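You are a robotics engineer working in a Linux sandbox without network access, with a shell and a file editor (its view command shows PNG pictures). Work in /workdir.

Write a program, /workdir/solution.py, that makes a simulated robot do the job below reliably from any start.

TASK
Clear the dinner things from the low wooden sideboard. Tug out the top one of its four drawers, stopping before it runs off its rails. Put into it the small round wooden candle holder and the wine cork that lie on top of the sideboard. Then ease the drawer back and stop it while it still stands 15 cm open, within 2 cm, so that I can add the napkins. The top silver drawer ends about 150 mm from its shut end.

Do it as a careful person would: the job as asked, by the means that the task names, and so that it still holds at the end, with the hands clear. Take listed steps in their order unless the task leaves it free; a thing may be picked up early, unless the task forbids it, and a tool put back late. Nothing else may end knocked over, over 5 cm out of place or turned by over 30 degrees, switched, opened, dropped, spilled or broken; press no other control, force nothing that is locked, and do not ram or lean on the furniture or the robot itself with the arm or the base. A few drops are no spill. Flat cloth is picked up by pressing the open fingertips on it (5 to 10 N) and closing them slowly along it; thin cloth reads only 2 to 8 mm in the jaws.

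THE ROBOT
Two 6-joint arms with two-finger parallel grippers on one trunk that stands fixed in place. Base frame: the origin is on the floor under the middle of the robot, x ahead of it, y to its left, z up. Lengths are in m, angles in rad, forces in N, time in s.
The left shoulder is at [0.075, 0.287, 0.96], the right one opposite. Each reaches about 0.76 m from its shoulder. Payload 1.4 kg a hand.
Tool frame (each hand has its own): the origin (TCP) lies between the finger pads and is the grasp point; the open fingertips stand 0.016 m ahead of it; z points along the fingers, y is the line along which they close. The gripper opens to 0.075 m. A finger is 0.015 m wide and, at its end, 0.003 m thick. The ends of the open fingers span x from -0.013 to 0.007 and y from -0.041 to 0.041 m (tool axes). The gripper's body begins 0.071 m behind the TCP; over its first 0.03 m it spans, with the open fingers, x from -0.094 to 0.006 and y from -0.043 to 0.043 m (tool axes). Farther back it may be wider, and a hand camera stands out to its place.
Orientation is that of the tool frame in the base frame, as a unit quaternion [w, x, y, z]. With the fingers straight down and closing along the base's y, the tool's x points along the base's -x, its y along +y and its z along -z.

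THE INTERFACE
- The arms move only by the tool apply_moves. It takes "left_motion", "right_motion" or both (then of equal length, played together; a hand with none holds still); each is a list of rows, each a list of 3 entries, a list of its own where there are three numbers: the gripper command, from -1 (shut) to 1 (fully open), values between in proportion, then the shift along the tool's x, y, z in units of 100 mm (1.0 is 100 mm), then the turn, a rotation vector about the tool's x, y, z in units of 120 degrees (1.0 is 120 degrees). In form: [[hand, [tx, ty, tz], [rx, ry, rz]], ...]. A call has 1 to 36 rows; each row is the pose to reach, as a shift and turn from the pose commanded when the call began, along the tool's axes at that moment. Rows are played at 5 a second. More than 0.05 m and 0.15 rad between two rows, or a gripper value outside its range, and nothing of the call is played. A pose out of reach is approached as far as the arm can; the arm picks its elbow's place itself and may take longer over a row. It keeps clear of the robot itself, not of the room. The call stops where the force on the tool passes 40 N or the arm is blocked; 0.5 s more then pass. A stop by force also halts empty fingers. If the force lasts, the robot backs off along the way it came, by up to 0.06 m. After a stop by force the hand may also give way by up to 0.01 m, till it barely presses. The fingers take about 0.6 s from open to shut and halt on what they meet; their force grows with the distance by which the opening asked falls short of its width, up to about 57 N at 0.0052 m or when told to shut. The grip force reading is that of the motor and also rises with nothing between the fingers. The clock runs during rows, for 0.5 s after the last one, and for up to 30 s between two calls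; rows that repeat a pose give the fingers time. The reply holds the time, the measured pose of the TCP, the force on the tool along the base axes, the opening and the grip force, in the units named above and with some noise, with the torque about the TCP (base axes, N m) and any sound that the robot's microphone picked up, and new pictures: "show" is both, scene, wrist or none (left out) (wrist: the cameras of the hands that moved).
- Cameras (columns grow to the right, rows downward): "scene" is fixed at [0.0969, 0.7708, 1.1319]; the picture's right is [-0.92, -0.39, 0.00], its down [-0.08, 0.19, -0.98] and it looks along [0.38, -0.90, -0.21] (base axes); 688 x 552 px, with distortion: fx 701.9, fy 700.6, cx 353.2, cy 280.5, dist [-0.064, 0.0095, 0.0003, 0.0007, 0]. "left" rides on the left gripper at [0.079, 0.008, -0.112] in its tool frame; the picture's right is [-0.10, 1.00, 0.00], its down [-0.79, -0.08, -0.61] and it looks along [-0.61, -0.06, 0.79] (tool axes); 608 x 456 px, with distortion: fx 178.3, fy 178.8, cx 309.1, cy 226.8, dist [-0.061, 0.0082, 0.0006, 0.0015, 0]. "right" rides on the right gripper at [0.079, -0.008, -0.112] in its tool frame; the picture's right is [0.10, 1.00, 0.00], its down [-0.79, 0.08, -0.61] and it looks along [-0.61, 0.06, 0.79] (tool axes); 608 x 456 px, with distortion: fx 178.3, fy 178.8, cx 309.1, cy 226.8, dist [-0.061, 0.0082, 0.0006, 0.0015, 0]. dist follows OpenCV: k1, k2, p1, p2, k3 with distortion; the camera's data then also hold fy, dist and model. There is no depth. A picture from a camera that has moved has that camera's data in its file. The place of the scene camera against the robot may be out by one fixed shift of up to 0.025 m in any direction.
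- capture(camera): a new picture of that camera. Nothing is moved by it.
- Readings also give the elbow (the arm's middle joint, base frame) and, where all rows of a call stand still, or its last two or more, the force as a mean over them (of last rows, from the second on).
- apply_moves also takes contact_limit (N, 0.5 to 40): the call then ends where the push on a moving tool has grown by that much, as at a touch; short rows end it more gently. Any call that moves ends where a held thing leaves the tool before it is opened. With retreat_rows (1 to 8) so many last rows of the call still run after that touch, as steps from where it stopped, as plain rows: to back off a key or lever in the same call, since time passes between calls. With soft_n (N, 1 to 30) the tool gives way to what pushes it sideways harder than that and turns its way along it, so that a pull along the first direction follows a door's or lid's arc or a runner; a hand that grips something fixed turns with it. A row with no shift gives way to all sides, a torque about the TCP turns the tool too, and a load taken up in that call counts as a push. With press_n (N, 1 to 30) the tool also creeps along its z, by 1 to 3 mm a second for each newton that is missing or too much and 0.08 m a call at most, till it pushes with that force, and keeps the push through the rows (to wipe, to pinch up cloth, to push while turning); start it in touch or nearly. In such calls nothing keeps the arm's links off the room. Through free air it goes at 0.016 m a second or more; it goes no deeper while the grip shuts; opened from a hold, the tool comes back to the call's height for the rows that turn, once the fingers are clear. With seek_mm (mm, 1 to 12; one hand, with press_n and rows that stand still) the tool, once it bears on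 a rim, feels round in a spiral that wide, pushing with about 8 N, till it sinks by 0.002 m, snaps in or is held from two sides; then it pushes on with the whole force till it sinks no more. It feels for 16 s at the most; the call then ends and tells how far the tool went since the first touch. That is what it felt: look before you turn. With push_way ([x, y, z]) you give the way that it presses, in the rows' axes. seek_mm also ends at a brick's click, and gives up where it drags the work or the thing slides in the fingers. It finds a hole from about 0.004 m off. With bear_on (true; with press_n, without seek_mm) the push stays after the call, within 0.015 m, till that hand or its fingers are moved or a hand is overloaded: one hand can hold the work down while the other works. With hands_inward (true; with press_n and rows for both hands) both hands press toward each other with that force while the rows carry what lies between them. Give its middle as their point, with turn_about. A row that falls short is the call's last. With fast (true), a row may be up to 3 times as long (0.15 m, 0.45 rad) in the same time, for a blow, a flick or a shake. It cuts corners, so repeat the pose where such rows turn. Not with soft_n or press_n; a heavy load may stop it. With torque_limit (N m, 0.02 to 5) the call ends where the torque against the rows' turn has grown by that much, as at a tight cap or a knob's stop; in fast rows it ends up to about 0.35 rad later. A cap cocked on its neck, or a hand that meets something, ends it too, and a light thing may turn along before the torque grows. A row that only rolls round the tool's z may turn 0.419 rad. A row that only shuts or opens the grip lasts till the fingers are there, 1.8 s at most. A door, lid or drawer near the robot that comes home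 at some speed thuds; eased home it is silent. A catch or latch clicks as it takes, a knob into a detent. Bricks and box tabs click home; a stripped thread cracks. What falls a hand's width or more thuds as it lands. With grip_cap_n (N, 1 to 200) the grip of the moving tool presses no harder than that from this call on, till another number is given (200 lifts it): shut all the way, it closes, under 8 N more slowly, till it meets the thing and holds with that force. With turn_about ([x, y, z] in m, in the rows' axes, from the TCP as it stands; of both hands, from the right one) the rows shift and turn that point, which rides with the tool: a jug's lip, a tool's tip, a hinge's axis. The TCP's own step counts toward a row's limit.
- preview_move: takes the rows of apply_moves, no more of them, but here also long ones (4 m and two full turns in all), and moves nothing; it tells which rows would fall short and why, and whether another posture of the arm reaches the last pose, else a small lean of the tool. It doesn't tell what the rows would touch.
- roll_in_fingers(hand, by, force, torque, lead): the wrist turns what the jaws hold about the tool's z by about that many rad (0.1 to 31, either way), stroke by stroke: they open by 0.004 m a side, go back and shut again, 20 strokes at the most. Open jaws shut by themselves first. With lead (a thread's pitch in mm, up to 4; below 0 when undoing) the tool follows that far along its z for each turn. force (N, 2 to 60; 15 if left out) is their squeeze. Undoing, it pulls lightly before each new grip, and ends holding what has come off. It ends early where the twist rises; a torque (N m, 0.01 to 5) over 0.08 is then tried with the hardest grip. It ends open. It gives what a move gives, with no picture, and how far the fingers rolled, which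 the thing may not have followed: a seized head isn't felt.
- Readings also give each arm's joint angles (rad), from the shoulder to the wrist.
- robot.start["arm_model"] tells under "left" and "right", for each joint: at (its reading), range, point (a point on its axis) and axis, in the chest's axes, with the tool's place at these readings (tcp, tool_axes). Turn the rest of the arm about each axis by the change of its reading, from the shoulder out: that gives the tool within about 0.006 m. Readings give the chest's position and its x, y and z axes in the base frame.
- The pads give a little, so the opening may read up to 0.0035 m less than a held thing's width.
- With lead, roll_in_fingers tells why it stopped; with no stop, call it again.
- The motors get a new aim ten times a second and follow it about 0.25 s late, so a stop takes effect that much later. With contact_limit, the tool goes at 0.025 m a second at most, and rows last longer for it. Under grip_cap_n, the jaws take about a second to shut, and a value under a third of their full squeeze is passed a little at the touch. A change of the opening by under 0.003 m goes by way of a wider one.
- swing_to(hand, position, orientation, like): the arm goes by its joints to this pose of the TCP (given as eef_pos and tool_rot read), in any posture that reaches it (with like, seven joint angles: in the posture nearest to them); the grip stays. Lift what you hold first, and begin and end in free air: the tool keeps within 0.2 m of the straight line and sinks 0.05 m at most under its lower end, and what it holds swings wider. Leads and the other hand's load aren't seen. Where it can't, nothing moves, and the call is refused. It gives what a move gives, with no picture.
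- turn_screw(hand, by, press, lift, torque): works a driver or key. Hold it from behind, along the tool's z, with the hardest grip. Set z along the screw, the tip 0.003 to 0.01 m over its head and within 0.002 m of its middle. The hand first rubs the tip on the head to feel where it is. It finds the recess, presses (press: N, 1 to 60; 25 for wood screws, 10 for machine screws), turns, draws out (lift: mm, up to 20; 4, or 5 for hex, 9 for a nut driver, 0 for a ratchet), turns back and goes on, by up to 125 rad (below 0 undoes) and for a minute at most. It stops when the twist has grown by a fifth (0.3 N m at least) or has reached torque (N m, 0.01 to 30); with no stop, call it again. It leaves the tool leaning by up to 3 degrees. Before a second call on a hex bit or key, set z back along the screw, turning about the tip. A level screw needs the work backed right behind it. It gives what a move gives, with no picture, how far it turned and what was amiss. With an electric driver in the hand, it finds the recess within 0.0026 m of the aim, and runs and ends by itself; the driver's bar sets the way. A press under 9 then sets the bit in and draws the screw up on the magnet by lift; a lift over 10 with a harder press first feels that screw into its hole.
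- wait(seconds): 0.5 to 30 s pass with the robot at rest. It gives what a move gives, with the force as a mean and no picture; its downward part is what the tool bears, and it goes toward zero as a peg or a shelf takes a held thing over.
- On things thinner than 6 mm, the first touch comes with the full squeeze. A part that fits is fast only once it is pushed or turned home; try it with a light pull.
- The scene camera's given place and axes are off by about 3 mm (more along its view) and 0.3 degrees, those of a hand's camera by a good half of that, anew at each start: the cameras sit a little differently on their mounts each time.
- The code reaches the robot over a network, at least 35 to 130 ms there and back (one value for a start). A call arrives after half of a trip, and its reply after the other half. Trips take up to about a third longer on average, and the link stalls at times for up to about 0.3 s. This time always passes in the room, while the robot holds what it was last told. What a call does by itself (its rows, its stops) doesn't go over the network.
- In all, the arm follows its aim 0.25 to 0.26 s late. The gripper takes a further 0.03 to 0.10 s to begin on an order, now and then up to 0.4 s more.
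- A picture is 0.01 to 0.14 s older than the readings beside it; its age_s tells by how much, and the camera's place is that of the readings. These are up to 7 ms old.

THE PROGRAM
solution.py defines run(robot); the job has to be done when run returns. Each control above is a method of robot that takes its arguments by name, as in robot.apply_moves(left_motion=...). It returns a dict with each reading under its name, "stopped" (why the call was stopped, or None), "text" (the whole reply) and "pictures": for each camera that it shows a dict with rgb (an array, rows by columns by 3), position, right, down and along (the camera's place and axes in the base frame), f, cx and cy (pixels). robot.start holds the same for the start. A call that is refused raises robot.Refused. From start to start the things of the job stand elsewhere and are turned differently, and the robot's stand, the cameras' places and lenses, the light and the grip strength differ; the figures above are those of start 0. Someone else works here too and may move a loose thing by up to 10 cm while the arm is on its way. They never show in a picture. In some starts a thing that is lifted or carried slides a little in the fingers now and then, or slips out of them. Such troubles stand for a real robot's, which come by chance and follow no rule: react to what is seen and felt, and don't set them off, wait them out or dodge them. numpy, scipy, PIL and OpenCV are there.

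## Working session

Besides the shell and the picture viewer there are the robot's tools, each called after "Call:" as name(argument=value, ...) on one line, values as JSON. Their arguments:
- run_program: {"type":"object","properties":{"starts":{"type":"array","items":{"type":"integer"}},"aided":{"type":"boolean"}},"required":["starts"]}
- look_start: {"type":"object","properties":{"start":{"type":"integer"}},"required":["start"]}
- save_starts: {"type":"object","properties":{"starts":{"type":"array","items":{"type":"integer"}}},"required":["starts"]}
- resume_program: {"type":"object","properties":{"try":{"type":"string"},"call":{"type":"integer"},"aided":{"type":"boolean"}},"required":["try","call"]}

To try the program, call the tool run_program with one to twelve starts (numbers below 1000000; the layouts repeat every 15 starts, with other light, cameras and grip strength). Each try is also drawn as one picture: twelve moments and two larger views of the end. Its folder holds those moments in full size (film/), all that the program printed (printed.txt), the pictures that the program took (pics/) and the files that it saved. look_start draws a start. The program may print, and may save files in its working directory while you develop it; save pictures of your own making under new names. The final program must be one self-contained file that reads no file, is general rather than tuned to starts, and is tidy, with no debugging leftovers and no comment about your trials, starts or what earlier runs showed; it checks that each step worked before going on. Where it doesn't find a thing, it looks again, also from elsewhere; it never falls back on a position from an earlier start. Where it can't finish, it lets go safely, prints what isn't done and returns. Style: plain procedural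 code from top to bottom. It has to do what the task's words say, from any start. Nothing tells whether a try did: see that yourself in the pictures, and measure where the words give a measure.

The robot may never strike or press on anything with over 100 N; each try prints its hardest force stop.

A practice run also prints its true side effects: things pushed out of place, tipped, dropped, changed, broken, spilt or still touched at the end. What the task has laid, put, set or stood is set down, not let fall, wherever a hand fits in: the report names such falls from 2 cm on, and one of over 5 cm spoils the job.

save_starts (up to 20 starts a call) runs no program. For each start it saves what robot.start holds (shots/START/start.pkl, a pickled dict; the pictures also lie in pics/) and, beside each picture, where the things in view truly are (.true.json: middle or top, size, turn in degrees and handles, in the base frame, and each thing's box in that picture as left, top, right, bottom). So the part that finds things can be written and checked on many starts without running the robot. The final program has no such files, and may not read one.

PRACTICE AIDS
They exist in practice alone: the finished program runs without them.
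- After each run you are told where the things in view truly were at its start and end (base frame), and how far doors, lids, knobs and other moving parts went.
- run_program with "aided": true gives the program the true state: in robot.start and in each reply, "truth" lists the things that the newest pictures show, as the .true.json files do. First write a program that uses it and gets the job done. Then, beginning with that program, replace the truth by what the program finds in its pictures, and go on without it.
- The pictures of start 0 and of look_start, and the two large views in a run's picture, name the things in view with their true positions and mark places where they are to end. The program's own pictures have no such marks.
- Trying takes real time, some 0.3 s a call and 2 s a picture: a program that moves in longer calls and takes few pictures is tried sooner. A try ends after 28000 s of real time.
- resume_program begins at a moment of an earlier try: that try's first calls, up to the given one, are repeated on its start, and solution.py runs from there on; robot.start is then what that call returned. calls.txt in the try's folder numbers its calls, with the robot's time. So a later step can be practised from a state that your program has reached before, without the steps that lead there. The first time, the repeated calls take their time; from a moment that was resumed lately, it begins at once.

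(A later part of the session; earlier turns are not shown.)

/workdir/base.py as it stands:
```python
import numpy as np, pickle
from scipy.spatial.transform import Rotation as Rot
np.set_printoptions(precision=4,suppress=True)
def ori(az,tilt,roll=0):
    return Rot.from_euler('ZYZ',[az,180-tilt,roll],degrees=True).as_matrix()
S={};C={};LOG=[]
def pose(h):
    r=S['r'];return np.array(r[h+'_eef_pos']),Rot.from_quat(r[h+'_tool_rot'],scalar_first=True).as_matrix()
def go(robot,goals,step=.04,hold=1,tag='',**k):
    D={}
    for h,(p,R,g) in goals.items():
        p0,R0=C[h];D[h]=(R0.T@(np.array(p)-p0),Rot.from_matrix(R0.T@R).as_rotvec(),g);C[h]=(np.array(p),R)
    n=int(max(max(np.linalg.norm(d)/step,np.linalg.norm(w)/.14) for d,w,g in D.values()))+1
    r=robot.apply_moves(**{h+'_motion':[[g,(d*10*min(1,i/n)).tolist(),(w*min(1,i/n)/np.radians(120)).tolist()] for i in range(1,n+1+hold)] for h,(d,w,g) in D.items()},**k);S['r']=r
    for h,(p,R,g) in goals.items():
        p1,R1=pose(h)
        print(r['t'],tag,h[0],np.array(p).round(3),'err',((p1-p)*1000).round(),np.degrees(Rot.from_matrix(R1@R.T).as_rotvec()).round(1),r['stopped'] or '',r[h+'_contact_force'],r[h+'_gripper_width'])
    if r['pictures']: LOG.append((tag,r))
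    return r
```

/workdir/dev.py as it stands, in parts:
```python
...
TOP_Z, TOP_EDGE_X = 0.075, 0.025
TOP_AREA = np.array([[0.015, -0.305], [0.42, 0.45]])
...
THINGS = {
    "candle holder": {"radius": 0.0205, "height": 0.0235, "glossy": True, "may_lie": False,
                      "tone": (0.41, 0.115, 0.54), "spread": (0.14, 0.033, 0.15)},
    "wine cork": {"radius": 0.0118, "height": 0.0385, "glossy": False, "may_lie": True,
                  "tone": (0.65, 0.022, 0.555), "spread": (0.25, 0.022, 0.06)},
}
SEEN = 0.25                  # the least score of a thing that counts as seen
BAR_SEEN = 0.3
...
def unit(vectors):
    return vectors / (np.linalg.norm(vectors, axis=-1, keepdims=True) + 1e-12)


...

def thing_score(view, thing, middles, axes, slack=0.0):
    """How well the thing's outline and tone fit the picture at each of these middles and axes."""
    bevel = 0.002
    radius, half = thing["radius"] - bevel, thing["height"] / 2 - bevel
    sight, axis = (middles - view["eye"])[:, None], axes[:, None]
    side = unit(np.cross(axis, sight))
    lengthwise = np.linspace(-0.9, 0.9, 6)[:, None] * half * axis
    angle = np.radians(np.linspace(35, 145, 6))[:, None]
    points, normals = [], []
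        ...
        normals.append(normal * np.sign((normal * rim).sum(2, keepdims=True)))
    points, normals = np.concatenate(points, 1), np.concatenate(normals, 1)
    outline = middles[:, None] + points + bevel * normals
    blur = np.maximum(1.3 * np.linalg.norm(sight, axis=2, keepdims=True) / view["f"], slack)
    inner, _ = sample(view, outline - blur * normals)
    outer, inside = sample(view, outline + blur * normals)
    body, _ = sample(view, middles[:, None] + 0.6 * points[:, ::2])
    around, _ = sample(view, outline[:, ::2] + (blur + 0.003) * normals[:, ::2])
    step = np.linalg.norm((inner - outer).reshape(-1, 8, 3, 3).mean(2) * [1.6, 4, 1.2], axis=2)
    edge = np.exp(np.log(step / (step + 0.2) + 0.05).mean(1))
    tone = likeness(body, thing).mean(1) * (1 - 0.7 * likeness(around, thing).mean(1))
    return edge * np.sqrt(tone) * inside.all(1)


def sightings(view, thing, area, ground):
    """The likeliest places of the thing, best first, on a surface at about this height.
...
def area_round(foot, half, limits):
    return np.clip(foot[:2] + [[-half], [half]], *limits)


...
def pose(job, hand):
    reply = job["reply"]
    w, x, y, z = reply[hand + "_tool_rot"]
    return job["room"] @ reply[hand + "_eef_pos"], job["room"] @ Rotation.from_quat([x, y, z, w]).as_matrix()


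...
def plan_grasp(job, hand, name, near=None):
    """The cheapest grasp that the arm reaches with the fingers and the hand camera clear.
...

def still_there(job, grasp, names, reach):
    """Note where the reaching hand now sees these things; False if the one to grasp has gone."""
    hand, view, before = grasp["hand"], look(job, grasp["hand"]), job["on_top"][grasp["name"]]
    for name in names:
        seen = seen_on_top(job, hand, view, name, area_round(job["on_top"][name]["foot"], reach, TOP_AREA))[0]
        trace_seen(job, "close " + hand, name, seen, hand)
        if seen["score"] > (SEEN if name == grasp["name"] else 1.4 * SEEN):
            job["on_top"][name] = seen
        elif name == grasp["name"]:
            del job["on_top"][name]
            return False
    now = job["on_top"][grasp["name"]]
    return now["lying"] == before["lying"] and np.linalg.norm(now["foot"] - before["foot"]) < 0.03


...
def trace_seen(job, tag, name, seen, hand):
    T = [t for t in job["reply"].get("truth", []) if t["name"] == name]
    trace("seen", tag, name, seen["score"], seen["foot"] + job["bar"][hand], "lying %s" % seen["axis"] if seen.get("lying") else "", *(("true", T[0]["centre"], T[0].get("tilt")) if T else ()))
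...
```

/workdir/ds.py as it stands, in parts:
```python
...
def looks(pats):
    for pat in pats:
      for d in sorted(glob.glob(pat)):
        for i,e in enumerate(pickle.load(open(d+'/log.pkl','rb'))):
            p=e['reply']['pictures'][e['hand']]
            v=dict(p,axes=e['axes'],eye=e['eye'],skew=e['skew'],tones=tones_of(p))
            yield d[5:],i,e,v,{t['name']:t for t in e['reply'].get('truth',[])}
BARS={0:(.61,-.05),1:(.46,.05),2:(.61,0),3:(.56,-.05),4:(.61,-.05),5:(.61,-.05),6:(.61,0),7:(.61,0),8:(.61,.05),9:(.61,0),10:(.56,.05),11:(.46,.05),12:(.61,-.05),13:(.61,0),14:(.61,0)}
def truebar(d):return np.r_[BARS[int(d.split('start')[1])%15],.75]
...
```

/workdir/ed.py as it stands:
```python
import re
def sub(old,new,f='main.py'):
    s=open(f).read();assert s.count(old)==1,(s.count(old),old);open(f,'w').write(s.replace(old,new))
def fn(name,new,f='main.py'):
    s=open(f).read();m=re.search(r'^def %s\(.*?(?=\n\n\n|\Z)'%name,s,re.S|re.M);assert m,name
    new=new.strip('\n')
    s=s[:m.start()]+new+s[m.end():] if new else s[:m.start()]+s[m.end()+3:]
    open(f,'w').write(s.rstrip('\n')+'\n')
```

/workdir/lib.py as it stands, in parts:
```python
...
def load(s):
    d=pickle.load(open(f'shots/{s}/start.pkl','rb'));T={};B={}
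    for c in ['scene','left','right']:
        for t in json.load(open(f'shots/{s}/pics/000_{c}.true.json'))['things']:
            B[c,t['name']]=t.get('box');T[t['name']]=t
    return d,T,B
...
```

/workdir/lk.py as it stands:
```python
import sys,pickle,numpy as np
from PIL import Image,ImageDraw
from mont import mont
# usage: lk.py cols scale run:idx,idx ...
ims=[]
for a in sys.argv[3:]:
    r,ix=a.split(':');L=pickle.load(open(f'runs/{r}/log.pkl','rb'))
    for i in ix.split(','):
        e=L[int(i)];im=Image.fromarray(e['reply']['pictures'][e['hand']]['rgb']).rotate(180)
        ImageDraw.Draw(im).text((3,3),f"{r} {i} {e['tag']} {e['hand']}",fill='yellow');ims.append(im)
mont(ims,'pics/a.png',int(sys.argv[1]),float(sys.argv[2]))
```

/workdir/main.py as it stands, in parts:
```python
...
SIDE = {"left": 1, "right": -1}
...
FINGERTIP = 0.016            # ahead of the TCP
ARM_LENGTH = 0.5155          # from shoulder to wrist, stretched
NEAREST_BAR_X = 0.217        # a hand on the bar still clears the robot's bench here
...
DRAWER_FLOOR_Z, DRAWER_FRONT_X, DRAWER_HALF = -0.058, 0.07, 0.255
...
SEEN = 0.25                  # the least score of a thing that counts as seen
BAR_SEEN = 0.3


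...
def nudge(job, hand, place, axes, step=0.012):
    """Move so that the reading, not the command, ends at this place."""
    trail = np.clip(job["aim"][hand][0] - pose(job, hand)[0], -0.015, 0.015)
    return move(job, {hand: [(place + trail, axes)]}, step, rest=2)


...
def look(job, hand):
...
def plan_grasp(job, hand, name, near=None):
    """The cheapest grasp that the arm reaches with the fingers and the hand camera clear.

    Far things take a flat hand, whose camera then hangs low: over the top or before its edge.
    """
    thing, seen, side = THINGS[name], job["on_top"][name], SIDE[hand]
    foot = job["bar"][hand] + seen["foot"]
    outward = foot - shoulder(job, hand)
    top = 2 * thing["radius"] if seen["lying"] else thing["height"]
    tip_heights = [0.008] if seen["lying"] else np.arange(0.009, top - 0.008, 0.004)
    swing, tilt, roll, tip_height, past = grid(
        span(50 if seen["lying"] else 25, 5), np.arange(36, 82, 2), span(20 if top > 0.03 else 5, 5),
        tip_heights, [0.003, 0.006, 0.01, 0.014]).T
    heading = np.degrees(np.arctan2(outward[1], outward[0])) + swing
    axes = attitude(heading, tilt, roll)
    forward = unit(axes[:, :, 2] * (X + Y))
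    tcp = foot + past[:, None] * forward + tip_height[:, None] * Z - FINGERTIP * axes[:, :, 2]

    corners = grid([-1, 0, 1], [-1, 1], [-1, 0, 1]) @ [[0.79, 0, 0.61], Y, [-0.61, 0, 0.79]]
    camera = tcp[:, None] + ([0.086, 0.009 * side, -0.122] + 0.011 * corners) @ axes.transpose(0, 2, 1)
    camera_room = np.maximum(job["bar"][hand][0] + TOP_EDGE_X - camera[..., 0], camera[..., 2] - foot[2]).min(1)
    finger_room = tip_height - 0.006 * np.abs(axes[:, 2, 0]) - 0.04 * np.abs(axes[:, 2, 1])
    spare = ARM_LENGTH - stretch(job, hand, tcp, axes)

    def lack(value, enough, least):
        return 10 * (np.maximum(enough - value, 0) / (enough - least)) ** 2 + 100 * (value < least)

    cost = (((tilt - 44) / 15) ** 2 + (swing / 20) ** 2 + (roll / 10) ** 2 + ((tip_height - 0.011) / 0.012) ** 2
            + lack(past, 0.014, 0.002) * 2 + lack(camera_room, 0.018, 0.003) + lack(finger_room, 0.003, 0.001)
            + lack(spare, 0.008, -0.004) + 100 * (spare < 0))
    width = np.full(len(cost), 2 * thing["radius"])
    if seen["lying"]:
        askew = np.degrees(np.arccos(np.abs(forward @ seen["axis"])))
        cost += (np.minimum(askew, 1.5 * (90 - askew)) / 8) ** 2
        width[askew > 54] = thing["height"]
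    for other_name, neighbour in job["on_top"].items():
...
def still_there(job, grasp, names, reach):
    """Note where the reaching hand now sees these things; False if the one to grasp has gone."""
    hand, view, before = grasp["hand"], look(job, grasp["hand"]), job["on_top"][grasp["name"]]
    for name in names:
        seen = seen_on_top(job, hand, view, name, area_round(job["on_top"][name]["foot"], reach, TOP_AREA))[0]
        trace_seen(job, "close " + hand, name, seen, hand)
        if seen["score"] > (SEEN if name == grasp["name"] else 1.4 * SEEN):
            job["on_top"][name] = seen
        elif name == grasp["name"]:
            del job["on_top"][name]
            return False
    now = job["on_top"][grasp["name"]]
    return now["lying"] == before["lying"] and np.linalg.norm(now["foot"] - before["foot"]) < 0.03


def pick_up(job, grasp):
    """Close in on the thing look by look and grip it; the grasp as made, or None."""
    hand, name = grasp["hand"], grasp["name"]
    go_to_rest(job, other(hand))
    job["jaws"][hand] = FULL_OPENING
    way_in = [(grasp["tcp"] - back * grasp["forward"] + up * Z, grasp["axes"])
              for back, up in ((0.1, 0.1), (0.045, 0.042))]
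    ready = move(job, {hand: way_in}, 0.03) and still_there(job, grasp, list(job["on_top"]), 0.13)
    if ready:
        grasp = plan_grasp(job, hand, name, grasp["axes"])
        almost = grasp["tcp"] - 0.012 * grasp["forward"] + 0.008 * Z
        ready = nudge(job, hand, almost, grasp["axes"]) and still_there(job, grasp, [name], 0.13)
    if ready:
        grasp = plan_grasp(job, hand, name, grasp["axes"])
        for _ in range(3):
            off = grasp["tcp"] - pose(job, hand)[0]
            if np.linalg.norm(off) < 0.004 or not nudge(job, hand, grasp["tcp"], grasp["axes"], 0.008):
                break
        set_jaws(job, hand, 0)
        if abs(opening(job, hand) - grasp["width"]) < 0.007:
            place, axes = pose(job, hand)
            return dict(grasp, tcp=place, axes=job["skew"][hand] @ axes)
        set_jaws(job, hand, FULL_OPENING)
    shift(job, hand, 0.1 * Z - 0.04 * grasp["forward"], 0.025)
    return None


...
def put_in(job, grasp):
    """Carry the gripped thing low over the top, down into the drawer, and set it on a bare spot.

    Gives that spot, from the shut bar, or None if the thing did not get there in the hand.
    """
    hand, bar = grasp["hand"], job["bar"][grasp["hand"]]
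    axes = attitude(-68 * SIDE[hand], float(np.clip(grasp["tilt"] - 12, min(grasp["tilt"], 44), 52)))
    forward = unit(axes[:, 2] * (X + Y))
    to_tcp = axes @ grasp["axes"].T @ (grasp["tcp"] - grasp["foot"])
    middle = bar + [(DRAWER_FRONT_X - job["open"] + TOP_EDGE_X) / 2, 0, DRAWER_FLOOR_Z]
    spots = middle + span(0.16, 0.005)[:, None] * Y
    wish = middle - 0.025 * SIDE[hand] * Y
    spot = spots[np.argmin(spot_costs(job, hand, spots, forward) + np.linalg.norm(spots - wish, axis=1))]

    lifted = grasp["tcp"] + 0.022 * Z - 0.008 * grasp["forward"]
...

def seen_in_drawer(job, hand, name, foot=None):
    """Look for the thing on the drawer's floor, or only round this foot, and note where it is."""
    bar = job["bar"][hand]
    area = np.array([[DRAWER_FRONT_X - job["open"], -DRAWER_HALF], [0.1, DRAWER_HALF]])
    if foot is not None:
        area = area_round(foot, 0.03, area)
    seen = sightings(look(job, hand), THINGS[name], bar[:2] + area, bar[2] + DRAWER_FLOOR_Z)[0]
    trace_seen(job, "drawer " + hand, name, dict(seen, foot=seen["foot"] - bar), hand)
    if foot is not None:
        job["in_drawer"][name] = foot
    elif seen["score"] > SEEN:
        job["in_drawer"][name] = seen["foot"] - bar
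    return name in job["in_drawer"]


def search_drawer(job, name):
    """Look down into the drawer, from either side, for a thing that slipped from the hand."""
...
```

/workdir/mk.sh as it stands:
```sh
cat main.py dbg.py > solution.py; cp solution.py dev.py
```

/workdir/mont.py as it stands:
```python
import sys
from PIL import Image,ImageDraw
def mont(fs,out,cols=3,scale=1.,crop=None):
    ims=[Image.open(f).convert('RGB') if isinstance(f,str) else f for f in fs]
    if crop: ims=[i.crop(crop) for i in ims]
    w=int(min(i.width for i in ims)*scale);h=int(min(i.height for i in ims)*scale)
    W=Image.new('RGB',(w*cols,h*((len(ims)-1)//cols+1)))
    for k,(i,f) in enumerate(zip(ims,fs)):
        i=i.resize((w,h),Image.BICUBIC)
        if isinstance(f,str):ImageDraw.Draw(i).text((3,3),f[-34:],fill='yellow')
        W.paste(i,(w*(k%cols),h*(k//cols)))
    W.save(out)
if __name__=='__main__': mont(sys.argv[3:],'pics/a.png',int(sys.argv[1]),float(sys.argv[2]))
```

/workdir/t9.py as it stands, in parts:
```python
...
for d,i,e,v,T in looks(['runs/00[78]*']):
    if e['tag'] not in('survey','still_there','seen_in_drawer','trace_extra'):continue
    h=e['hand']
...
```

View /workdir/pics/a.png

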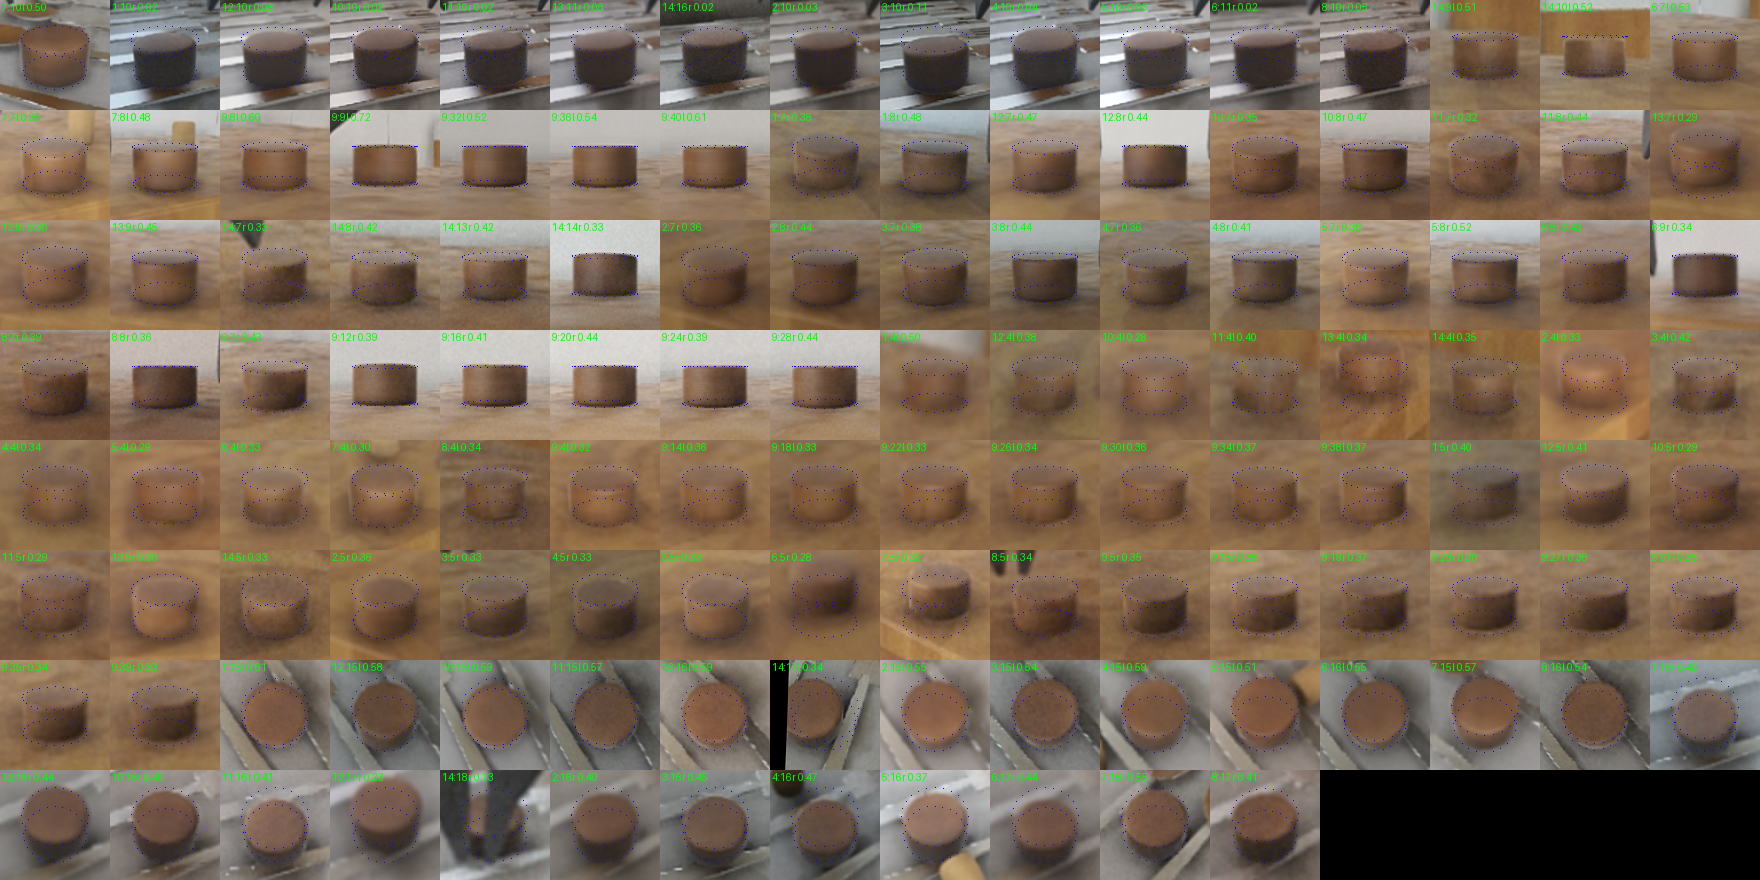

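```bash
cd /workdir && cat > t10.py <<'E'
# collect true and false sightings with their raw samples
from ds import *
import inspect,sys
src=inspect.getsource(thing_score).split('    step = ')[0].replace('def thing_score','def feats')+'    return inner,outer,body,around\n'
exec(src)
POS={(d,i,n):m for d,i,n,m in pickle.load(open('pos.pkl','rb'))}
out=[]
for d,i,e,v,T in looks(sys.argv[2:]):
    if e['tag'] not in('survey','still_there'):continue
    if d=='008_start9' and 17<i<31:continue
    h=e['hand'];b=e['bar'][h]
    for n,th in THINGS.items():
        c=np.array(T[n]['centre'])-truebar(d)+b if n in T else None
        area=TOP_AREA if e['tag']=='survey' else area_round(e['room']@e['reply'][h+'_eef_pos']+.03*X-b,.15,TOP_AREA)
        S=[]
        xs=np.linspace(area[0,0],area[1,0],3);ys=np.linspace(area[0,1],area[1,1],4)
        for a in range(2):
            for k in range(3):S+=sightings(v,th,b[:2]+np.array([[xs[a],ys[k]],[xs[a+1],ys[k+1]]]),b[2]+TOP_Z)
        if (d,i,n) in POS:S.append(dict(sightings(v,dict(th,may_lie=False),c[:2]+[[-.016],[.016]],b[2]+TOP_Z)[0],true=1))
        for s in S:
            m=s['foot']+Z*(th['radius'] if s['lying'] else th['height']/2)
            off=np.linalg.norm(np.cross(c-v['eye'],unit(m-v['eye']))) if c is not None else 1
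            lab=1 if s.get('true') else 0 if off>.035 else -1
            if s['score']>.02:out.append(dict(d=d,i=i,n=n,h=h,tag=e['tag'],lab=lab,s=s,m=m,rel=s['foot']-b,err=None if c is None else m-c,F=[x[0] for x in feats(v,th,m[None],s['axis'][None])]))
pickle.dump(out,open(sys.argv[1],'wb'))
E
export OMP_NUM_THREADS=1 OPENBLAS_NUM_THREADS=1; time (python3 t10.py f1.pkl 'runs/007*' 'runs/008_start1*' & python3 t10.py f2.pkl 'runs/008_start[2-9]'; wait)
cat > t11.py <<'E'
import pickle,numpy as np
from scipy.optimize import minimize
np.set_printoptions(precision=3,suppress=True,linewidth=200)
A=pickle.load(open('f1.pkl','rb'))+pickle.load(open('f2.pkl','rb'))
from dev import THINGS
for n,th in THINGS.items():
    B=[a for a in A if a['n']==n and a['lab']>=0];y=np.array([a['lab'] for a in B])==1
    inner,outer,body,around=[np.array([a['F'][k] for a in B],float) for k in range(4)]
    ly=np.array([a['s']['lying'] for a in B]);sv=np.array([a['tag']=='survey' for a in B])
    def sc(p):
        L=lambda t:np.exp(-.5*(((t-p[:3])/p[3:6])**2).sum(-1))
        st=np.linalg.norm((inner-outer).reshape(-1,8,3,3).mean(2)*p[6:9],axis=2)
        edge=np.exp(np.log(st/(st+.2)+.05).mean(1))
        return edge*(L(body).mean(1)*(1-p[9]*L(around).mean(1)))**p[10]*np.where(ly,.8,1)+1e-9
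    p0=np.r_[th['tone'],th['spread'],1.6,4,1.2,.7,.5];sg=np.r_[.05,.01,.05,.04,.008,.03,.6,1.5,.5,.15,.2]
    def rep(p):
        s=sc(p)
        for nm,m in(('survey',sv),('close',~sv)):print('  ',nm,'true',np.sort(s[y&m])[:6],np.median(s[y&m]).round(2),'false',np.sort(s[~y&m])[::-1][:8])
    def loss(z):
        s=np.log(sc(p0+sg*z[:-1]))-z[-1]
        return np.logaddexp(0,-8*s[y]).sum()*2+np.logaddexp(0,8*s[~y]).sum()*.5+.3*(z[:-1]**2).sum()
    print(n,y.sum(),(~y).sum());rep(p0)
    r=minimize(loss,np.r_[np.zeros(11),np.log(.27)],bounds=[(-2.5,3)]*9+[(-3,2),(-2,4),(-4,0)]);p=p0+sg*r.x[:-1];print(p,np.exp(r.x[-1]),r.fun);rep(p)
    s=sc(p)
    for k in np.argsort(-s*~y)[:6]:print('     F',B[k]['d'],B[k]['i'],B[k]['h'],B[k]['rel'],ly[k],s[k].round(2))
    for k in np.argsort(s+~y)[:5]:print('     T',B[k]['d'],B[k]['i'],B[k]['h'],B[k]['rel'],s[k].round(2))
E
python3 t11.py
```

```text
candle holder 75 1384
   survey true [0.278 0.288 0.297 0.297 0.298 0.311] 0.34 false [0.357 0.346 0.332 0.325 0.322 0.319 0.316 0.314]
   close true [0.273 0.285 0.298 0.328 0.338 0.341] 0.43 false [0.272 0.261 0.247 0.247 0.247 0.242 0.24  0.239]
[0.349 0.12  0.569 0.173 0.026 0.203 0.851 0.386 0.844 0.578 1.01 ] 0.1179135589323102 26.905281546239294
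   survey true [0.133 0.142 0.142 0.147 0.147 0.148] 0.18 false [0.146 0.141 0.13  0.125 0.125 0.119 0.117 0.117]
   close true [0.128 0.131 0.136 0.142 0.147 0.151] 0.21 false [0.082 0.081 0.079 0.075 0.075 0.072 0.072 0.071]
     F 008_start4 5 right [ 0.073 -0.307  0.087] False 0.15
     F 008_start5 5 right [ 0.071 -0.307  0.087] False 0.14
     F 008_start6 4 left [0.154 0.447 0.074] False 0.13
     F 008_start8 4 left [ 0.062 -0.141  0.082] False 0.13
     F 008_start14 5 right [0.256 0.362 0.072] False 0.13
     F 008_start9 38 left [0.156 0.452 0.077] False 0.12
     T 008_start9 12 right [ 0.143 -0.007  0.074] 0.13
     T 008_start14 14 right [ 0.157 -0.145  0.073] 0.13
     T 008_start7 4 left [0.066 0.019 0.076] 0.13
     T 008_start4 7 right [ 0.093 -0.063  0.072] 0.14
     T 008_start11 7 right [ 0.126 -0.239  0.08 ] 0.14
wine cork 82 2547
   survey true [0.362 0.365 0.398 0.399 0.4   0.409] 0.45 false [0.284 0.268 0.267 0.266 0.264 0.263 0.256 0.254]
   close true [0.076 0.178 0.338 0.339 0.41  0.414] 0.52 false [0.278 0.268 0.266 0.26  0.247 0.247 0.242 0.239]
[0.649 0.018 0.455 0.265 0.012 0.101 1.503 1.357 0.734 0.767 0.563] 0.14541140278836703 21.214989224816975
   survey true [0.148 0.18  0.18  0.182 0.198 0.206] 0.26 false [0.124 0.11  0.108 0.108 0.106 0.106 0.105 0.105]
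   close true [0.095 0.17  0.187 0.198 0.203 0.222] 0.33 false [0.147 0.145 0.142 0.139 0.134 0.133 0.131 0.121]
     F 008_start9 17 right [ 0.074 -0.013  0.079] False 0.15
     F 007_start1 8 right [ 0.257 -0.159  0.059] False 0.14
     F 008_start5 12 right [0.032 0.136 0.087] True 0.14
     F 008_start5 12 right [0.013 0.117 0.082] True 0.14
     F 008_start6 8 right [ 0.017 -0.057  0.063] False 0.13
     F 008_start6 8 right [ 0.013 -0.059  0.074] True 0.13
     T 008_start2 8 right [0.148 0.073 0.064] 0.1
     T 008_start5 5 right [0.109 0.003 0.072] 0.15
     T 008_start2 7 right [0.125 0.054 0.076] 0.17
     T 008_start11 4 left [0.214 0.02  0.073] 0.18
     T 008_start3 4 left [0.165 0.005 0.072] 0.18
real	2m0.391s
user	2m58.462s
sys	0m13.072s
```

```bash
cd /workdir && cat > t12.py <<'E'
import pickle,numpy as np,sys
from scipy.optimize import minimize
np.set_printoptions(precision=3,suppress=True,linewidth=200)
A=sum([pickle.load(open(f,'rb')) for f in sys.argv[1:]],[])
from dev import THINGS
for W,ar,ex in(((1.6,4,1.2),.7,1),((1.6,2,1.2),.7,1),((1.6,2,1.2),.7,.75)):
  print('==',W,ar,ex)
  for n,th in THINGS.items():
    B=[a for a in A if a['n']==n and a['lab']>=0 and not(a['d']=='008_start2' and a['i'] in(7,8) and a['lab']==1 and n=='wine cork')];y=np.array([a['lab'] for a in B])==1
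    inner,outer,body,around=[np.array([a['F'][k] for a in B],float) for k in range(4)]
    ly=np.array([a['s']['lying'] for a in B]);sv=np.array([a['tag']=='survey' for a in B])
    st=np.linalg.norm((inner-outer).reshape(-1,8,3,3).mean(2)*W,axis=2)
    edge=np.exp(np.log(st/(st+.2)+.05).mean(1))
    def sc(p):
        L=lambda t:np.exp(-.5*(((t-p[:3])/p[3:6])**2).sum(-1))
        return edge*(L(body).mean(1)*(1-ar*L(around).mean(1)))**ex*np.where(ly,.8,1)+1e-9
    p0=np.r_[th['tone'],th['spread']];sg=np.r_[.05,.01,.05,.04,.003,.03]
    def loss(z):
        s=np.log(sc(p0+sg*z[:-1]))-z[-1]
        return np.logaddexp(0,-8*s[y]).sum()*2+np.logaddexp(0,8*s[~y]).sum()*.5+.5*(z[:-1]**2).sum()
    r=minimize(loss,np.r_[np.zeros(6),np.log(.2)],bounds=[(-1.9,3)]*6+[(-4,0)]);p=p0+sg*r.x[:-1];t=np.exp(r.x[-1]);print(n,p,t.round(3),r.fun.round(1))
    s=sc(p)/t
    for nm,m in(('survey',sv),('close',~sv)):print('  ',nm,'true',np.sort(s[y&m])[:5].round(2),np.median(s[y&m]).round(2),'false',np.sort(s[~y&m])[::-1][:6].round(2))
E
python3 t12.py f1.pkl f2.pkl; python3 lk.py 3 1 008_start2:7,8 008_start9:17
```

```text
== (1.6, 4, 1.2) 0.7 1
candle holder [0.339 0.123 0.564 0.168 0.03  0.212] 0.187 37.1
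   survey true [1.04 1.05 1.11 1.11 1.18] 1.44 false [1.34 1.27 1.19 1.09 1.06 1.05]
   close true [0.97 0.98 1.06 1.19 1.19] 1.67 false [0.94 0.82 0.75 0.72 0.7  0.68]
wine cork [0.651 0.016 0.536 0.279 0.021 0.063] 0.205 9.9
   survey true [1.15 1.18 1.27 1.33 1.35] 1.66 false [0.85 0.84 0.82 0.82 0.78 0.78]
   close true [1.09 1.21 1.31 1.37 1.47] 2.01 false [0.93 0.87 0.85 0.84 0.8  0.8 ]
== (1.6, 2, 1.2) 0.7 1
candle holder [0.352 0.123 0.568 0.166 0.03  0.203] 0.169 30.0
   survey true [1.06 1.14 1.14 1.17 1.2 ] 1.44 false [1.27 1.2  1.17 1.08 1.04 1.02]
   close true [1.01 1.05 1.16 1.22 1.26] 1.67 false [0.85 0.75 0.69 0.67 0.66 0.66]
wine cork [0.649 0.016 0.539 0.272 0.021 0.064] 0.184 7.4
   survey true [1.15 1.23 1.34 1.39 1.39] 1.76 false [0.86 0.86 0.85 0.78 0.78 0.77]
   close true [1.17 1.27 1.39 1.47 1.51] 2.15 false [0.94 0.79 0.79 0.79 0.78 0.78]
== (1.6, 2, 1.2) 0.7 0.75
candle holder [0.348 0.122 0.583 0.159 0.029 0.186] 0.199 33.2
   survey true [1.07 1.15 1.16 1.17 1.19] 1.39 false [1.23 1.2  1.15 1.12 1.04 1.04]
   close true [1.02 1.08 1.18 1.19 1.2 ] 1.57 false [0.86 0.79 0.79 0.75 0.74 0.71]
wine cork [0.654 0.014 0.54  0.267 0.02  0.059] 0.207 8.1
   survey true [1.12 1.22 1.34 1.35 1.36] 1.7 false [0.85 0.85 0.83 0.8  0.75 0.74]
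   close true [1.21 1.33 1.37 1.47 1.49] 2.03 false [0.9  0.79 0.77 0.77 0.77 0.76]
```

View /workdir/pics/a.png

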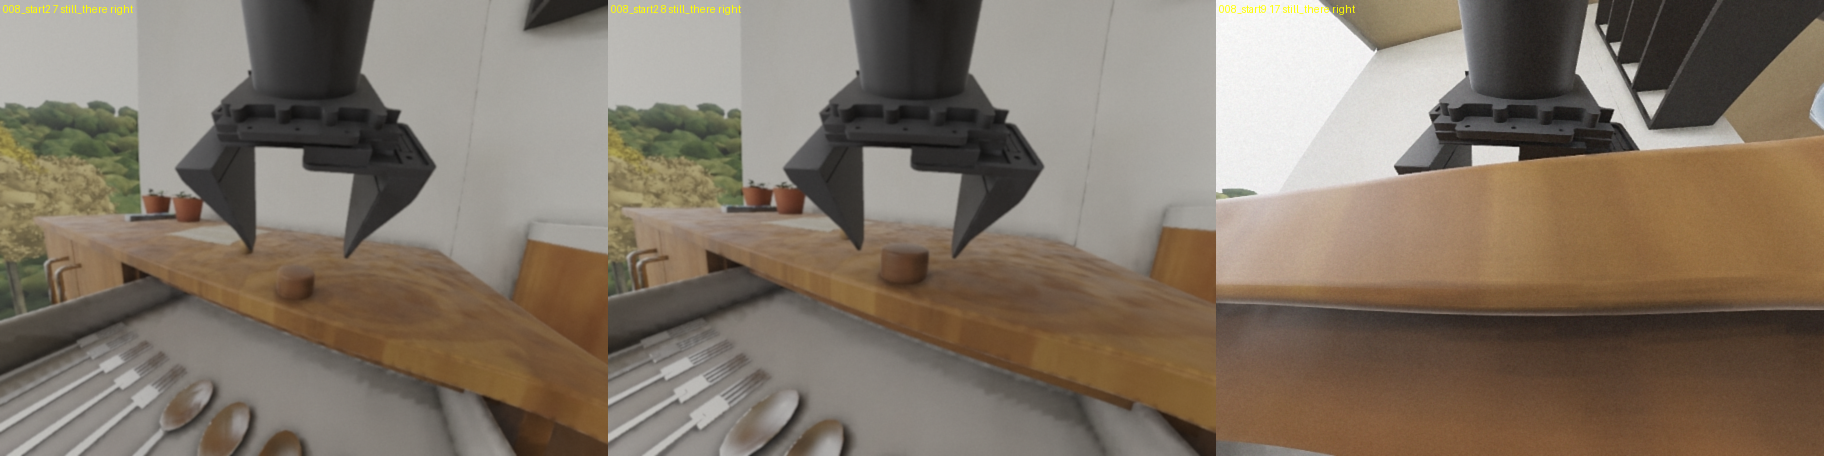

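```bash
cd /workdir && cat > e4.py <<'E'
from ed import *
sub('''"tone": (0.41, 0.115, 0.54), "spread": (0.14, 0.033, 0.15)},''','''"tone": (0.36, 0.122, 0.56), "backlit": (0.29, 0.05, 0.14), "spread": (0.165, 0.03, 0.2)},''')
sub('''"tone": (0.65, 0.022, 0.555), "spread": (0.25, 0.022, 0.06)},''','''"tone": (0.63, 0.017, 0.535), "backlit": (0.3, 0.0, 0.44), "spread": (0.27, 0.021, 0.066)},''')
sub("SEEN = 0.25 ","SEEN = 0.16 ")
sub("[1.6, 4, 1.2]","[1.6, 2, 1.2]")
sub("edge * np.sqrt(tone) *","edge * tone *")
E
python3 e4.py; sh mk.sh; cat > mv.py <<'E'
from ds import *
import sys
last={}
for d,i,e,v,T in looks(sys.argv[1:]):
    for n in THINGS:
        if n in T:
            c=np.array(T[n]['centre']);p=last.get((d,n));last[d,n]=c
            if p is not None and c[2]>.8 and np.linalg.norm(c-p)>.006:print(d,i,e['tag'],n,p,c,np.linalg.norm(c-p).round(3),'r',min(np.linalg.norm(c-[.075,.287*s,.96]) for s in(1,-1)).round(3),T[n].get('tilt'))
E
python3 mv.py 'runs/00[78]*'
cat > rm.py <<'E'
from dev import *
for bx in(.46,.56,.61):
  for n in THINGS:
    print(bx,n,'  x:',' '.join('%3d'%x for x in range(66,83)))
    for y in(0,.04,.08,.12,.16,.22):
        row=[]
        for x in np.arange(.66,.825,.01):
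            bar=np.array([bx,0,.75]);job=dict(room=np.eye(3),skew={'left':np.eye(3)},bar={'left':bar},on_top={n:dict(foot=np.array([x,y,.825])-bar,lying=False)})
            c=plan_grasp(job,'left',n)['cost'];row.append('%3d'%c if c<100 else '  .')
        print('   y %.2f'%y,' '*(len(n)-1),' '.join(row))
E
python3 rm.py
```

```text
008_start14 7 still_there candle holder [ 0.696 -0.204  0.838] [ 0.764 -0.144  0.838] 0.091 r 0.714 0
008_start6 7 still_there candle holder [0.721 0.013 0.838] [ 0.707 -0.045  0.838] 0.06 r 0.688 0
008_start9 7 still_there candle holder [ 0.704 -0.045  0.838] [ 0.756 -0.005  0.838] 0.066 r 0.747 0
0.46 candle holder   x:  66  67  68  69  70  71  72  73  74  75  76  77  78  79  80  81  82
   y 0.00                0   0   1   4   9  25   .   .   .   .   .   .   .   .   .   .   .
   y 0.04                0   0   0   0   1   5  11   .   .   .   .   .   .   .   .   .   .
   y 0.08                0   0   0   0   0   0   2   8  23   .   .   .   .   .   .   .   .
   y 0.12                0   0   0   0   0   0   0   1   7  17   .   .   .   .   .   .   .
   y 0.16                0   0   0   0   0   0   0   0   2   8  18   .   .   .   .   .   .
   y 0.22                0   0   0   0   0   0   0   0   0   2   8  23   .   .   .   .   .
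0.46 wine cork   x:  66  67  68  69  70  71  72  73  74  75  76  77  78  79  80  81  82
   y 0.00            0   0   0   1   3   7  13  20  37   .   .   .   .   .   .   .   .
   y 0.04            0   0   0   0   0   2   5   9  14  26   .   .   .   .   .   .   .
   y 0.08            0   0   0   0   0   0   1   3   6  12  20  37   .   .   .   .   .
   y 0.12            0   0   0   0   0   0   0   1   3   6  11  19  36   .   .   .   .
   y 0.16            0   0   0   0   0   0   0   0   1   3   6  12  20  37   .   .   .
   y 0.22            0   0   0   0   0   0   0   0   0   1   3   6  12  20   .   .   .
0.56 candle holder   x:  66  67  68  69  70  71  72  73  74  75  76  77  78  79  80  81  82
   y 0.00                0   0   0   0   1   6  17   .   .   .   .   .   .   .   .   .   .
   y 0.04                0   0   0   0   1   4  10  28   .   .   .   .   .   .   .   .   .
   y 0.08                0   0   0   0   0   0   2   8  23   .   .   .   .   .   .   .   .
   y 0.12                0   0   0   0   0   0   0   1   7  17   .   .   .   .   .   .   .
   y 0.16                0   0   0   0   0   0   0   0   2   8  18   .   .   .   .   .   .
   y 0.22                0   0   0   0   0   0   0   0   0   2   8  23   .   .   .   .   .
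0.56 wine cork   x:  66  67  68  69  70  71  72  73  74  75  76  77  78  79  80  81  82
   y 0.00            0   0   0   0   1   6  12  20  37   .   .   .   .   .   .   .   .
   y 0.04            0   0   0   0   0   2   4   9  14  26   .   .   .   .   .   .   .
   y 0.08            0   0   0   0   0   0   1   3   6  12  20  37   .   .   .   .   .
   y 0.12            0   0   0   0   0   0   0   1   3   6  11  19  36   .   .   .   .
   y 0.16            0   0   0   0   0   0   0   0   1   3   6  12  20  37   .   .   .
   y 0.22            0   0   0   0   0   0   0   0   0   1   3   6  12  20   .   .   .
0.61 candle holder   x:  66  67  68  69  70  71  72  73  74  75  76  77  78  79  80  81  82
   y 0.00                0   0   0   0   1   1   1   2   4   9  24   .   .   .   .   .   .
   y 0.04                0   0   0   0   0   0   1   1   2   4  12  32   .   .   .   .   .
   y 0.08                0   0   0   0   0   0   0   0   1   2   7  21   .   .   .   .   .
   y 0.12                0   0   0   0   0   0   0   0   0   1   5  16   .   .   .   .   .
   y 0.16                0   0   0   0   0   0   0   0   0   0   4  13   .   .   .   .   .
   y 0.22                0   0   0   0   0   0   0   0   0   0   3  11   .   .   .   .   .
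0.61 wine cork   x:  66  67  68  69  70  71  72  73  74  75  76  77  78  79  80  81  82
   y 0.00            0   0   0   0   1   1   1   2   4   9  22   .   .   .   .   .   .
   y 0.04            0   0   0   0   0   0   1   1   2   4  12  28   .   .   .   .   .
   y 0.08            0   0   0   0   0   0   0   0   1   2   7  20   .   .   .   .   .
   y 0.12            0   0   0   0   0   0   0   0   0   1   5  16  34   .   .   .   .
   y 0.16            0   0   0   0   0   0   0   0   0   0   4  10  19  37   .   .   .
   y 0.22            0   0   0   0   0   0   0   0   0   0   2   5  12  20   .   .   .
```

```bash
cd /workdir && cat > rp.py <<'E'
from ds import *
import lib
rng=np.random.default_rng(0);R={n:[] for n in THINGS}
for s in range(15):
    d,T,B=lib.load(s);bar=np.r_[BARS[s],.75]
    for n in THINGS:
        k=0
        while k<10:
            a=rng.uniform(0,6.283);c=np.array(T[n]['centre'])+rng.uniform(.05,.1)*np.array([np.cos(a),np.sin(a),0])
            if c[0]<bar[0]+.05 or c[1]<bar[1]-.29:continue
            k+=1
            job=dict(room=np.eye(3),skew={h:np.eye(3) for h in SIDE},bar={h:bar for h in SIDE},on_top={n:dict(foot=np.r_[c[:2],.825]-bar,lying=False)})
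            h='left' if c[1]>0 else 'right';r=np.linalg.norm(c-[.075,.287*SIDE[h],.96])
            R[n].append((r,plan_grasp(job,h,n)['cost'] if r>.68 else 0))
for n,x in R.items():
    r,c=np.array(x).T
    print(n,[(cap,(r<cap).mean().round(2),(c[r<cap]>=100).mean().round(2)) for cap in(.75,.76,.77,.78,1)])
E
python3 rp.py; grep -n "" base.py | sed -n 1,60p
```

```text
candle holder [(0.75, np.float64(0.93), np.float64(0.07)), (0.76, np.float64(0.95), np.float64(0.09)), (0.77, np.float64(0.97), np.float64(0.1)), (0.78, np.float64(0.99), np.float64(0.13)), (1, np.float64(1.0), np.float64(0.13))]
wine cork [(0.75, np.float64(0.83), np.float64(0.06)), (0.76, np.float64(0.87), np.float64(0.1)), (0.77, np.float64(0.91), np.float64(0.15)), (0.78, np.float64(0.93), np.float64(0.16)), (1, np.float64(1.0), np.float64(0.22))]
1:import numpy as np, pickle
2:from scipy.spatial.transform import Rotation as Rot
3:np.set_printoptions(precision=4,suppress=True)
4:def ori(az,tilt,roll=0):
5:    return Rot.from_euler('ZYZ',[az,180-tilt,roll],degrees=True).as_matrix()
6:S={};C={};LOG=[]
7:def pose(h):
8:    r=S['r'];return np.array(r[h+'_eef_pos']),Rot.from_quat(r[h+'_tool_rot'],scalar_first=True).as_matrix()
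9:def go(robot,goals,step=.04,hold=1,tag='',**k):
10:    D={}
11:    for h,(p,R,g) in goals.items():
12:        p0,R0=C[h];D[h]=(R0.T@(np.array(p)-p0),Rot.from_matrix(R0.T@R).as_rotvec(),g);C[h]=(np.array(p),R)
13:    n=int(max(max(np.linalg.norm(d)/step,np.linalg.norm(w)/.14) for d,w,g in D.values()))+1
14:    r=robot.apply_moves(**{h+'_motion':[[g,(d*10*min(1,i/n)).tolist(),(w*min(1,i/n)/np.radians(120)).tolist()] for i in range(1,n+1+hold)] for h,(d,w,g) in D.items()},**k);S['r']=r
15:    for h,(p,R,g) in goals.items():
16:        p1,R1=pose(h)
17:        print(r['t'],tag,h[0],np.array(p).round(3),'err',((p1-p)*1000).round(),np.degrees(Rot.from_matrix(R1@R.T).as_rotvec()).round(1),r['stopped'] or '',r[h+'_contact_force'],r[h+'_gripper_width'])
18:    if r['pictures']: LOG.append((tag,r))
19:    return r
```

```bash
cd /workdir && cat > e5.py <<'E'
from ed import *
sub("ARM_LENGTH = 0.5155 ","HAND_CAMERA = {hand: np.array([0.086, 0.009 * side, -0.122]) for hand, side in SIDE.items()}\nARM_LENGTH = 0.5155 ")
sub("([0.086, 0.009 * side, -0.122] + 0.011 * corners)","(HAND_CAMERA[hand] + 0.011 * corners)")
sub('''    thing, seen, side = THINGS[name], job["on_top"][name], SIDE[hand]
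''','''    thing, seen = THINGS[name], job["on_top"][name]
''')
sub("((tip_height - 0.011) / 0.012) ** 2","(3 * tip_height / top - 1) ** 2")
sub('''def pick_up(job, grasp):''','''def viewpoint(grasp, back, up):
    """The pose this far behind and over the grasp, or higher if the camera would be under the top."""
    camera = grasp["tcp"] + grasp["axes"] @ HAND_CAMERA[grasp["hand"]]
    up = max(up, grasp["foot"][2] + 0.008 + 0.4 * up - camera[2])
    return grasp["tcp"] - back * grasp["forward"] + up * Z, grasp["axes"]


def pick_up(job, grasp):''')
sub('''    way_in = [(grasp["tcp"] - back * grasp["forward"] + up * Z, grasp["axes"])
              for back, up in ((0.1, 0.1), (0.045, 0.042))]
''','''    way_in = [viewpoint(grasp, 0.1, 0.1), viewpoint(grasp, 0.045, 0.042)]
''')
sub('''        almost = grasp["tcp"] - 0.012 * grasp["forward"] + 0.008 * Z
        ready = nudge(job, hand, almost, grasp["axes"]) and''','''        ready = nudge(job, hand, *viewpoint(grasp, 0.012, 0.008)) and''')
sub('''float(np.clip(grasp["tilt"] - 12, min(grasp["tilt"], 44), 52))''','''min(grasp["tilt"], 0.5 * grasp["tilt"] + 23, 52)''')
fn("seen_in_drawer",'''
def seen_in_drawer(job, hand, name, foot=None):
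    """Look for the thing on the drawer's floor, or only round this foot, and note where it is."""
    bar, thing, view = job["bar"][hand], THINGS[name], look(job, hand)
    area = np.array([[DRAWER_FRONT_X - job["open"], -DRAWER_HALF], [0.1, DRAWER_HALF]])
    tones = [thing["tone"]]
    if foot is not None:
        area, tones = area_round(foot, 0.035, area), tones + [thing["backlit"]]
    for tone in tones:
        seen = sightings(view, dict(thing, tone=tone, glossy=False), bar[:2] + area, bar[2] + DRAWER_FLOOR_Z)[0]
        trace_seen(job, "drawer " + hand, name, dict(seen, foot=seen["foot"] - bar), hand)
        if seen["score"] > SEEN_WELL:
            job["in_drawer"][name] = seen["foot"] - bar
            return True
    return False
''')
sub("1.4 * SEEN","SEEN_WELL")
sub("BAR_SEEN = 0.3\n","SEEN_WELL = 0.22\nBAR_SEEN = 0.3\n")
E
python3 e5.py; sh mk.sh; cat > t13.py <<'E'
from ds import *
import collections
R=collections.defaultdict(list)
for d,i,e,v,T in looks(['runs/00[78]*']):
    if e['tag'] not in('seen_in_drawer','trace_extra'):continue
    h=e['hand'];bar=e['bar'][h]
    for n,th in THINGS.items():
        if n not in T:continue
        c=np.array(T[n]['centre'])-truebar(d)+bar
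        if c[2]>.78:continue
        area=np.array([[DRAWER_FRONT_X-e["open"],-DRAWER_HALF],[0.1,DRAWER_HALF]])
        if e['tag']=='seen_in_drawer':
            if np.linalg.norm((c-e['reply'][h+'_eef_pos'])[:2])>.04:continue
            A=[area_round(c-bar+o*Y,.035,area) for o in(0,-.07*-SIDE[h])]
        else:A=[area]
        for tn in('tone','backlit'):
          for gl in([0,1] if th['glossy'] else [0]):
            S=sum([sightings(v,dict(th,tone=th[tn],glossy=gl),bar[:2]+a,bar[2]+DRAWER_FLOOR_Z) for a in A],[])
            off=[np.linalg.norm(np.cross(c-v['eye'],unit(s['foot']+.015*Z-v['eye']))) for s in S]
            R[n,e['tag'],h,tn,gl].append([max([s['score'] for s,o in zip(S,off) if o<.02]+[0]),max([s['score'] for s,o in zip(S,off) if o>.03]+[0])])
for k,x in sorted(R.items()):x=np.array(x);print(k,'T',np.sort(x[:,0]).round(2),'F',np.sort(x[:,1])[::-1][:4].round(2))
E
time python3 t13.py
```

```text
('candle holder', 'seen_in_drawer', 'left', 'backlit', 0) T [0.11 0.15] F [0.09 0.08]
('candle holder', 'seen_in_drawer', 'left', 'backlit', 1) T [0.11 0.17] F [0.08 0.06]
('candle holder', 'seen_in_drawer', 'left', 'tone', 0) T [0.06 0.5 ] F [0.03 0.  ]
('candle holder', 'seen_in_drawer', 'left', 'tone', 1) T [0.08 0.38] F [0.04 0.  ]
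('candle holder', 'seen_in_drawer', 'right', 'backlit', 0) T [0.23 0.24 0.24 0.25 0.28 0.31 0.31 0.32 0.35 0.35 0.39 0.47] F [0.09 0.07 0.07 0.07]
('candle holder', 'seen_in_drawer', 'right', 'backlit', 1) T [0.26 0.27 0.27 0.29 0.3  0.33 0.35 0.35 0.36 0.38 0.38 0.45] F [0.11 0.09 0.08 0.07]
('candle holder', 'seen_in_drawer', 'right', 'tone', 0) T [0.01 0.01 0.01 0.01 0.02 0.02 0.02 0.02 0.02 0.02 0.03 0.04] F [0.05 0.04 0.03 0.03]
('candle holder', 'seen_in_drawer', 'right', 'tone', 1) T [0.01 0.01 0.01 0.02 0.02 0.02 0.02 0.03 0.03 0.03 0.04 0.04] F [0.07 0.05 0.04 0.04]
('candle holder', 'trace_extra', 'left', 'backlit', 0) T [0.   0.   0.   0.   0.   0.   0.07 0.08 0.08 0.08 0.08 0.09 0.1 ] F [0.12 0.11 0.1  0.09]
('candle holder', 'trace_extra', 'left', 'backlit', 1) T [0.   0.   0.   0.   0.   0.   0.   0.07 0.11 0.11 0.12 0.13 0.17] F [0.11 0.11 0.1  0.1 ]
('candle holder', 'trace_extra', 'left', 'tone', 0) T [0.21 0.35 0.37 0.38 0.4  0.4  0.41 0.41 0.42 0.44 0.44 0.48 0.52] F [0.14 0.   0.   0.  ]
('candle holder', 'trace_extra', 'left', 'tone', 1) T [0.23 0.34 0.38 0.39 0.39 0.39 0.39 0.41 0.44 0.44 0.45 0.46 0.47] F [0.18 0.14 0.13 0.  ]
('candle holder', 'trace_extra', 'right', 'backlit', 0) T [0.   0.   0.   0.11 0.13 0.14 0.16 0.16 0.16 0.2  0.2  0.2  0.21] F [0.16 0.14 0.13 0.13]
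('candle holder', 'trace_extra', 'right', 'backlit', 1) T [0.   0.   0.   0.18 0.19 0.2  0.21 0.24 0.25 0.25 0.26 0.31 0.35] F [0.21 0.17 0.13 0.13]
('candle holder', 'trace_extra', 'right', 'tone', 0) T [0.   0.   0.22 0.23 0.24 0.25 0.25 0.28 0.28 0.29 0.3  0.32 0.45] F [0.26 0.14 0.13 0.12]
('candle holder', 'trace_extra', 'right', 'tone', 1) T [0.   0.   0.24 0.25 0.26 0.28 0.29 0.29 0.29 0.3  0.31 0.36 0.42] F [0.25 0.14 0.14 0.13]
('wine cork', 'seen_in_drawer', 'left', 'backlit', 0) T [0.08 0.08 0.08 0.09 0.1  0.12 0.12 0.13 0.13 0.14 0.16] F [0.06 0.05 0.05 0.05]
('wine cork', 'seen_in_drawer', 'left', 'tone', 0) T [0.45 0.46 0.46 0.47 0.48 0.51 0.52 0.53 0.53 0.53 0.56] F [0.05 0.04 0.04 0.04]
('wine cork', 'seen_in_drawer', 'right', 'backlit', 0) T [0.25 0.36 0.44] F [0.04 0.   0.  ]
('wine cork', 'seen_in_drawer', 'right', 'tone', 0) T [0.1  0.17 0.24] F [0.04 0.03 0.  ]
('wine cork', 'trace_extra', 'left', 'backlit', 0) T [0.03 0.05 0.06 0.06 0.06 0.07 0.07 0.07 0.08 0.08 0.08 0.1  0.13] F [0.14 0.09 0.07 0.06]
('wine cork', 'trace_extra', 'left', 'tone', 0) T [0.   0.1  0.19 0.25 0.37 0.37 0.38 0.39 0.39 0.39 0.43 0.44 0.45] F [0.19 0.17 0.14 0.12]
('wine cork', 'trace_extra', 'right', 'backlit', 0) T [0.   0.   0.   0.   0.   0.09 0.09 0.11 0.16 0.18 0.19 0.22 0.22] F [0.13 0.13 0.12 0.11]
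('wine cork', 'trace_extra', 'right', 'tone', 0) T [0.   0.   0.   0.   0.   0.   0.3  0.43 0.46 0.47 0.47 0.51 0.51] F [0.2  0.19 0.18 0.16]
real	0m41.788s
user	0m38.753s
sys	0m3.241s
```

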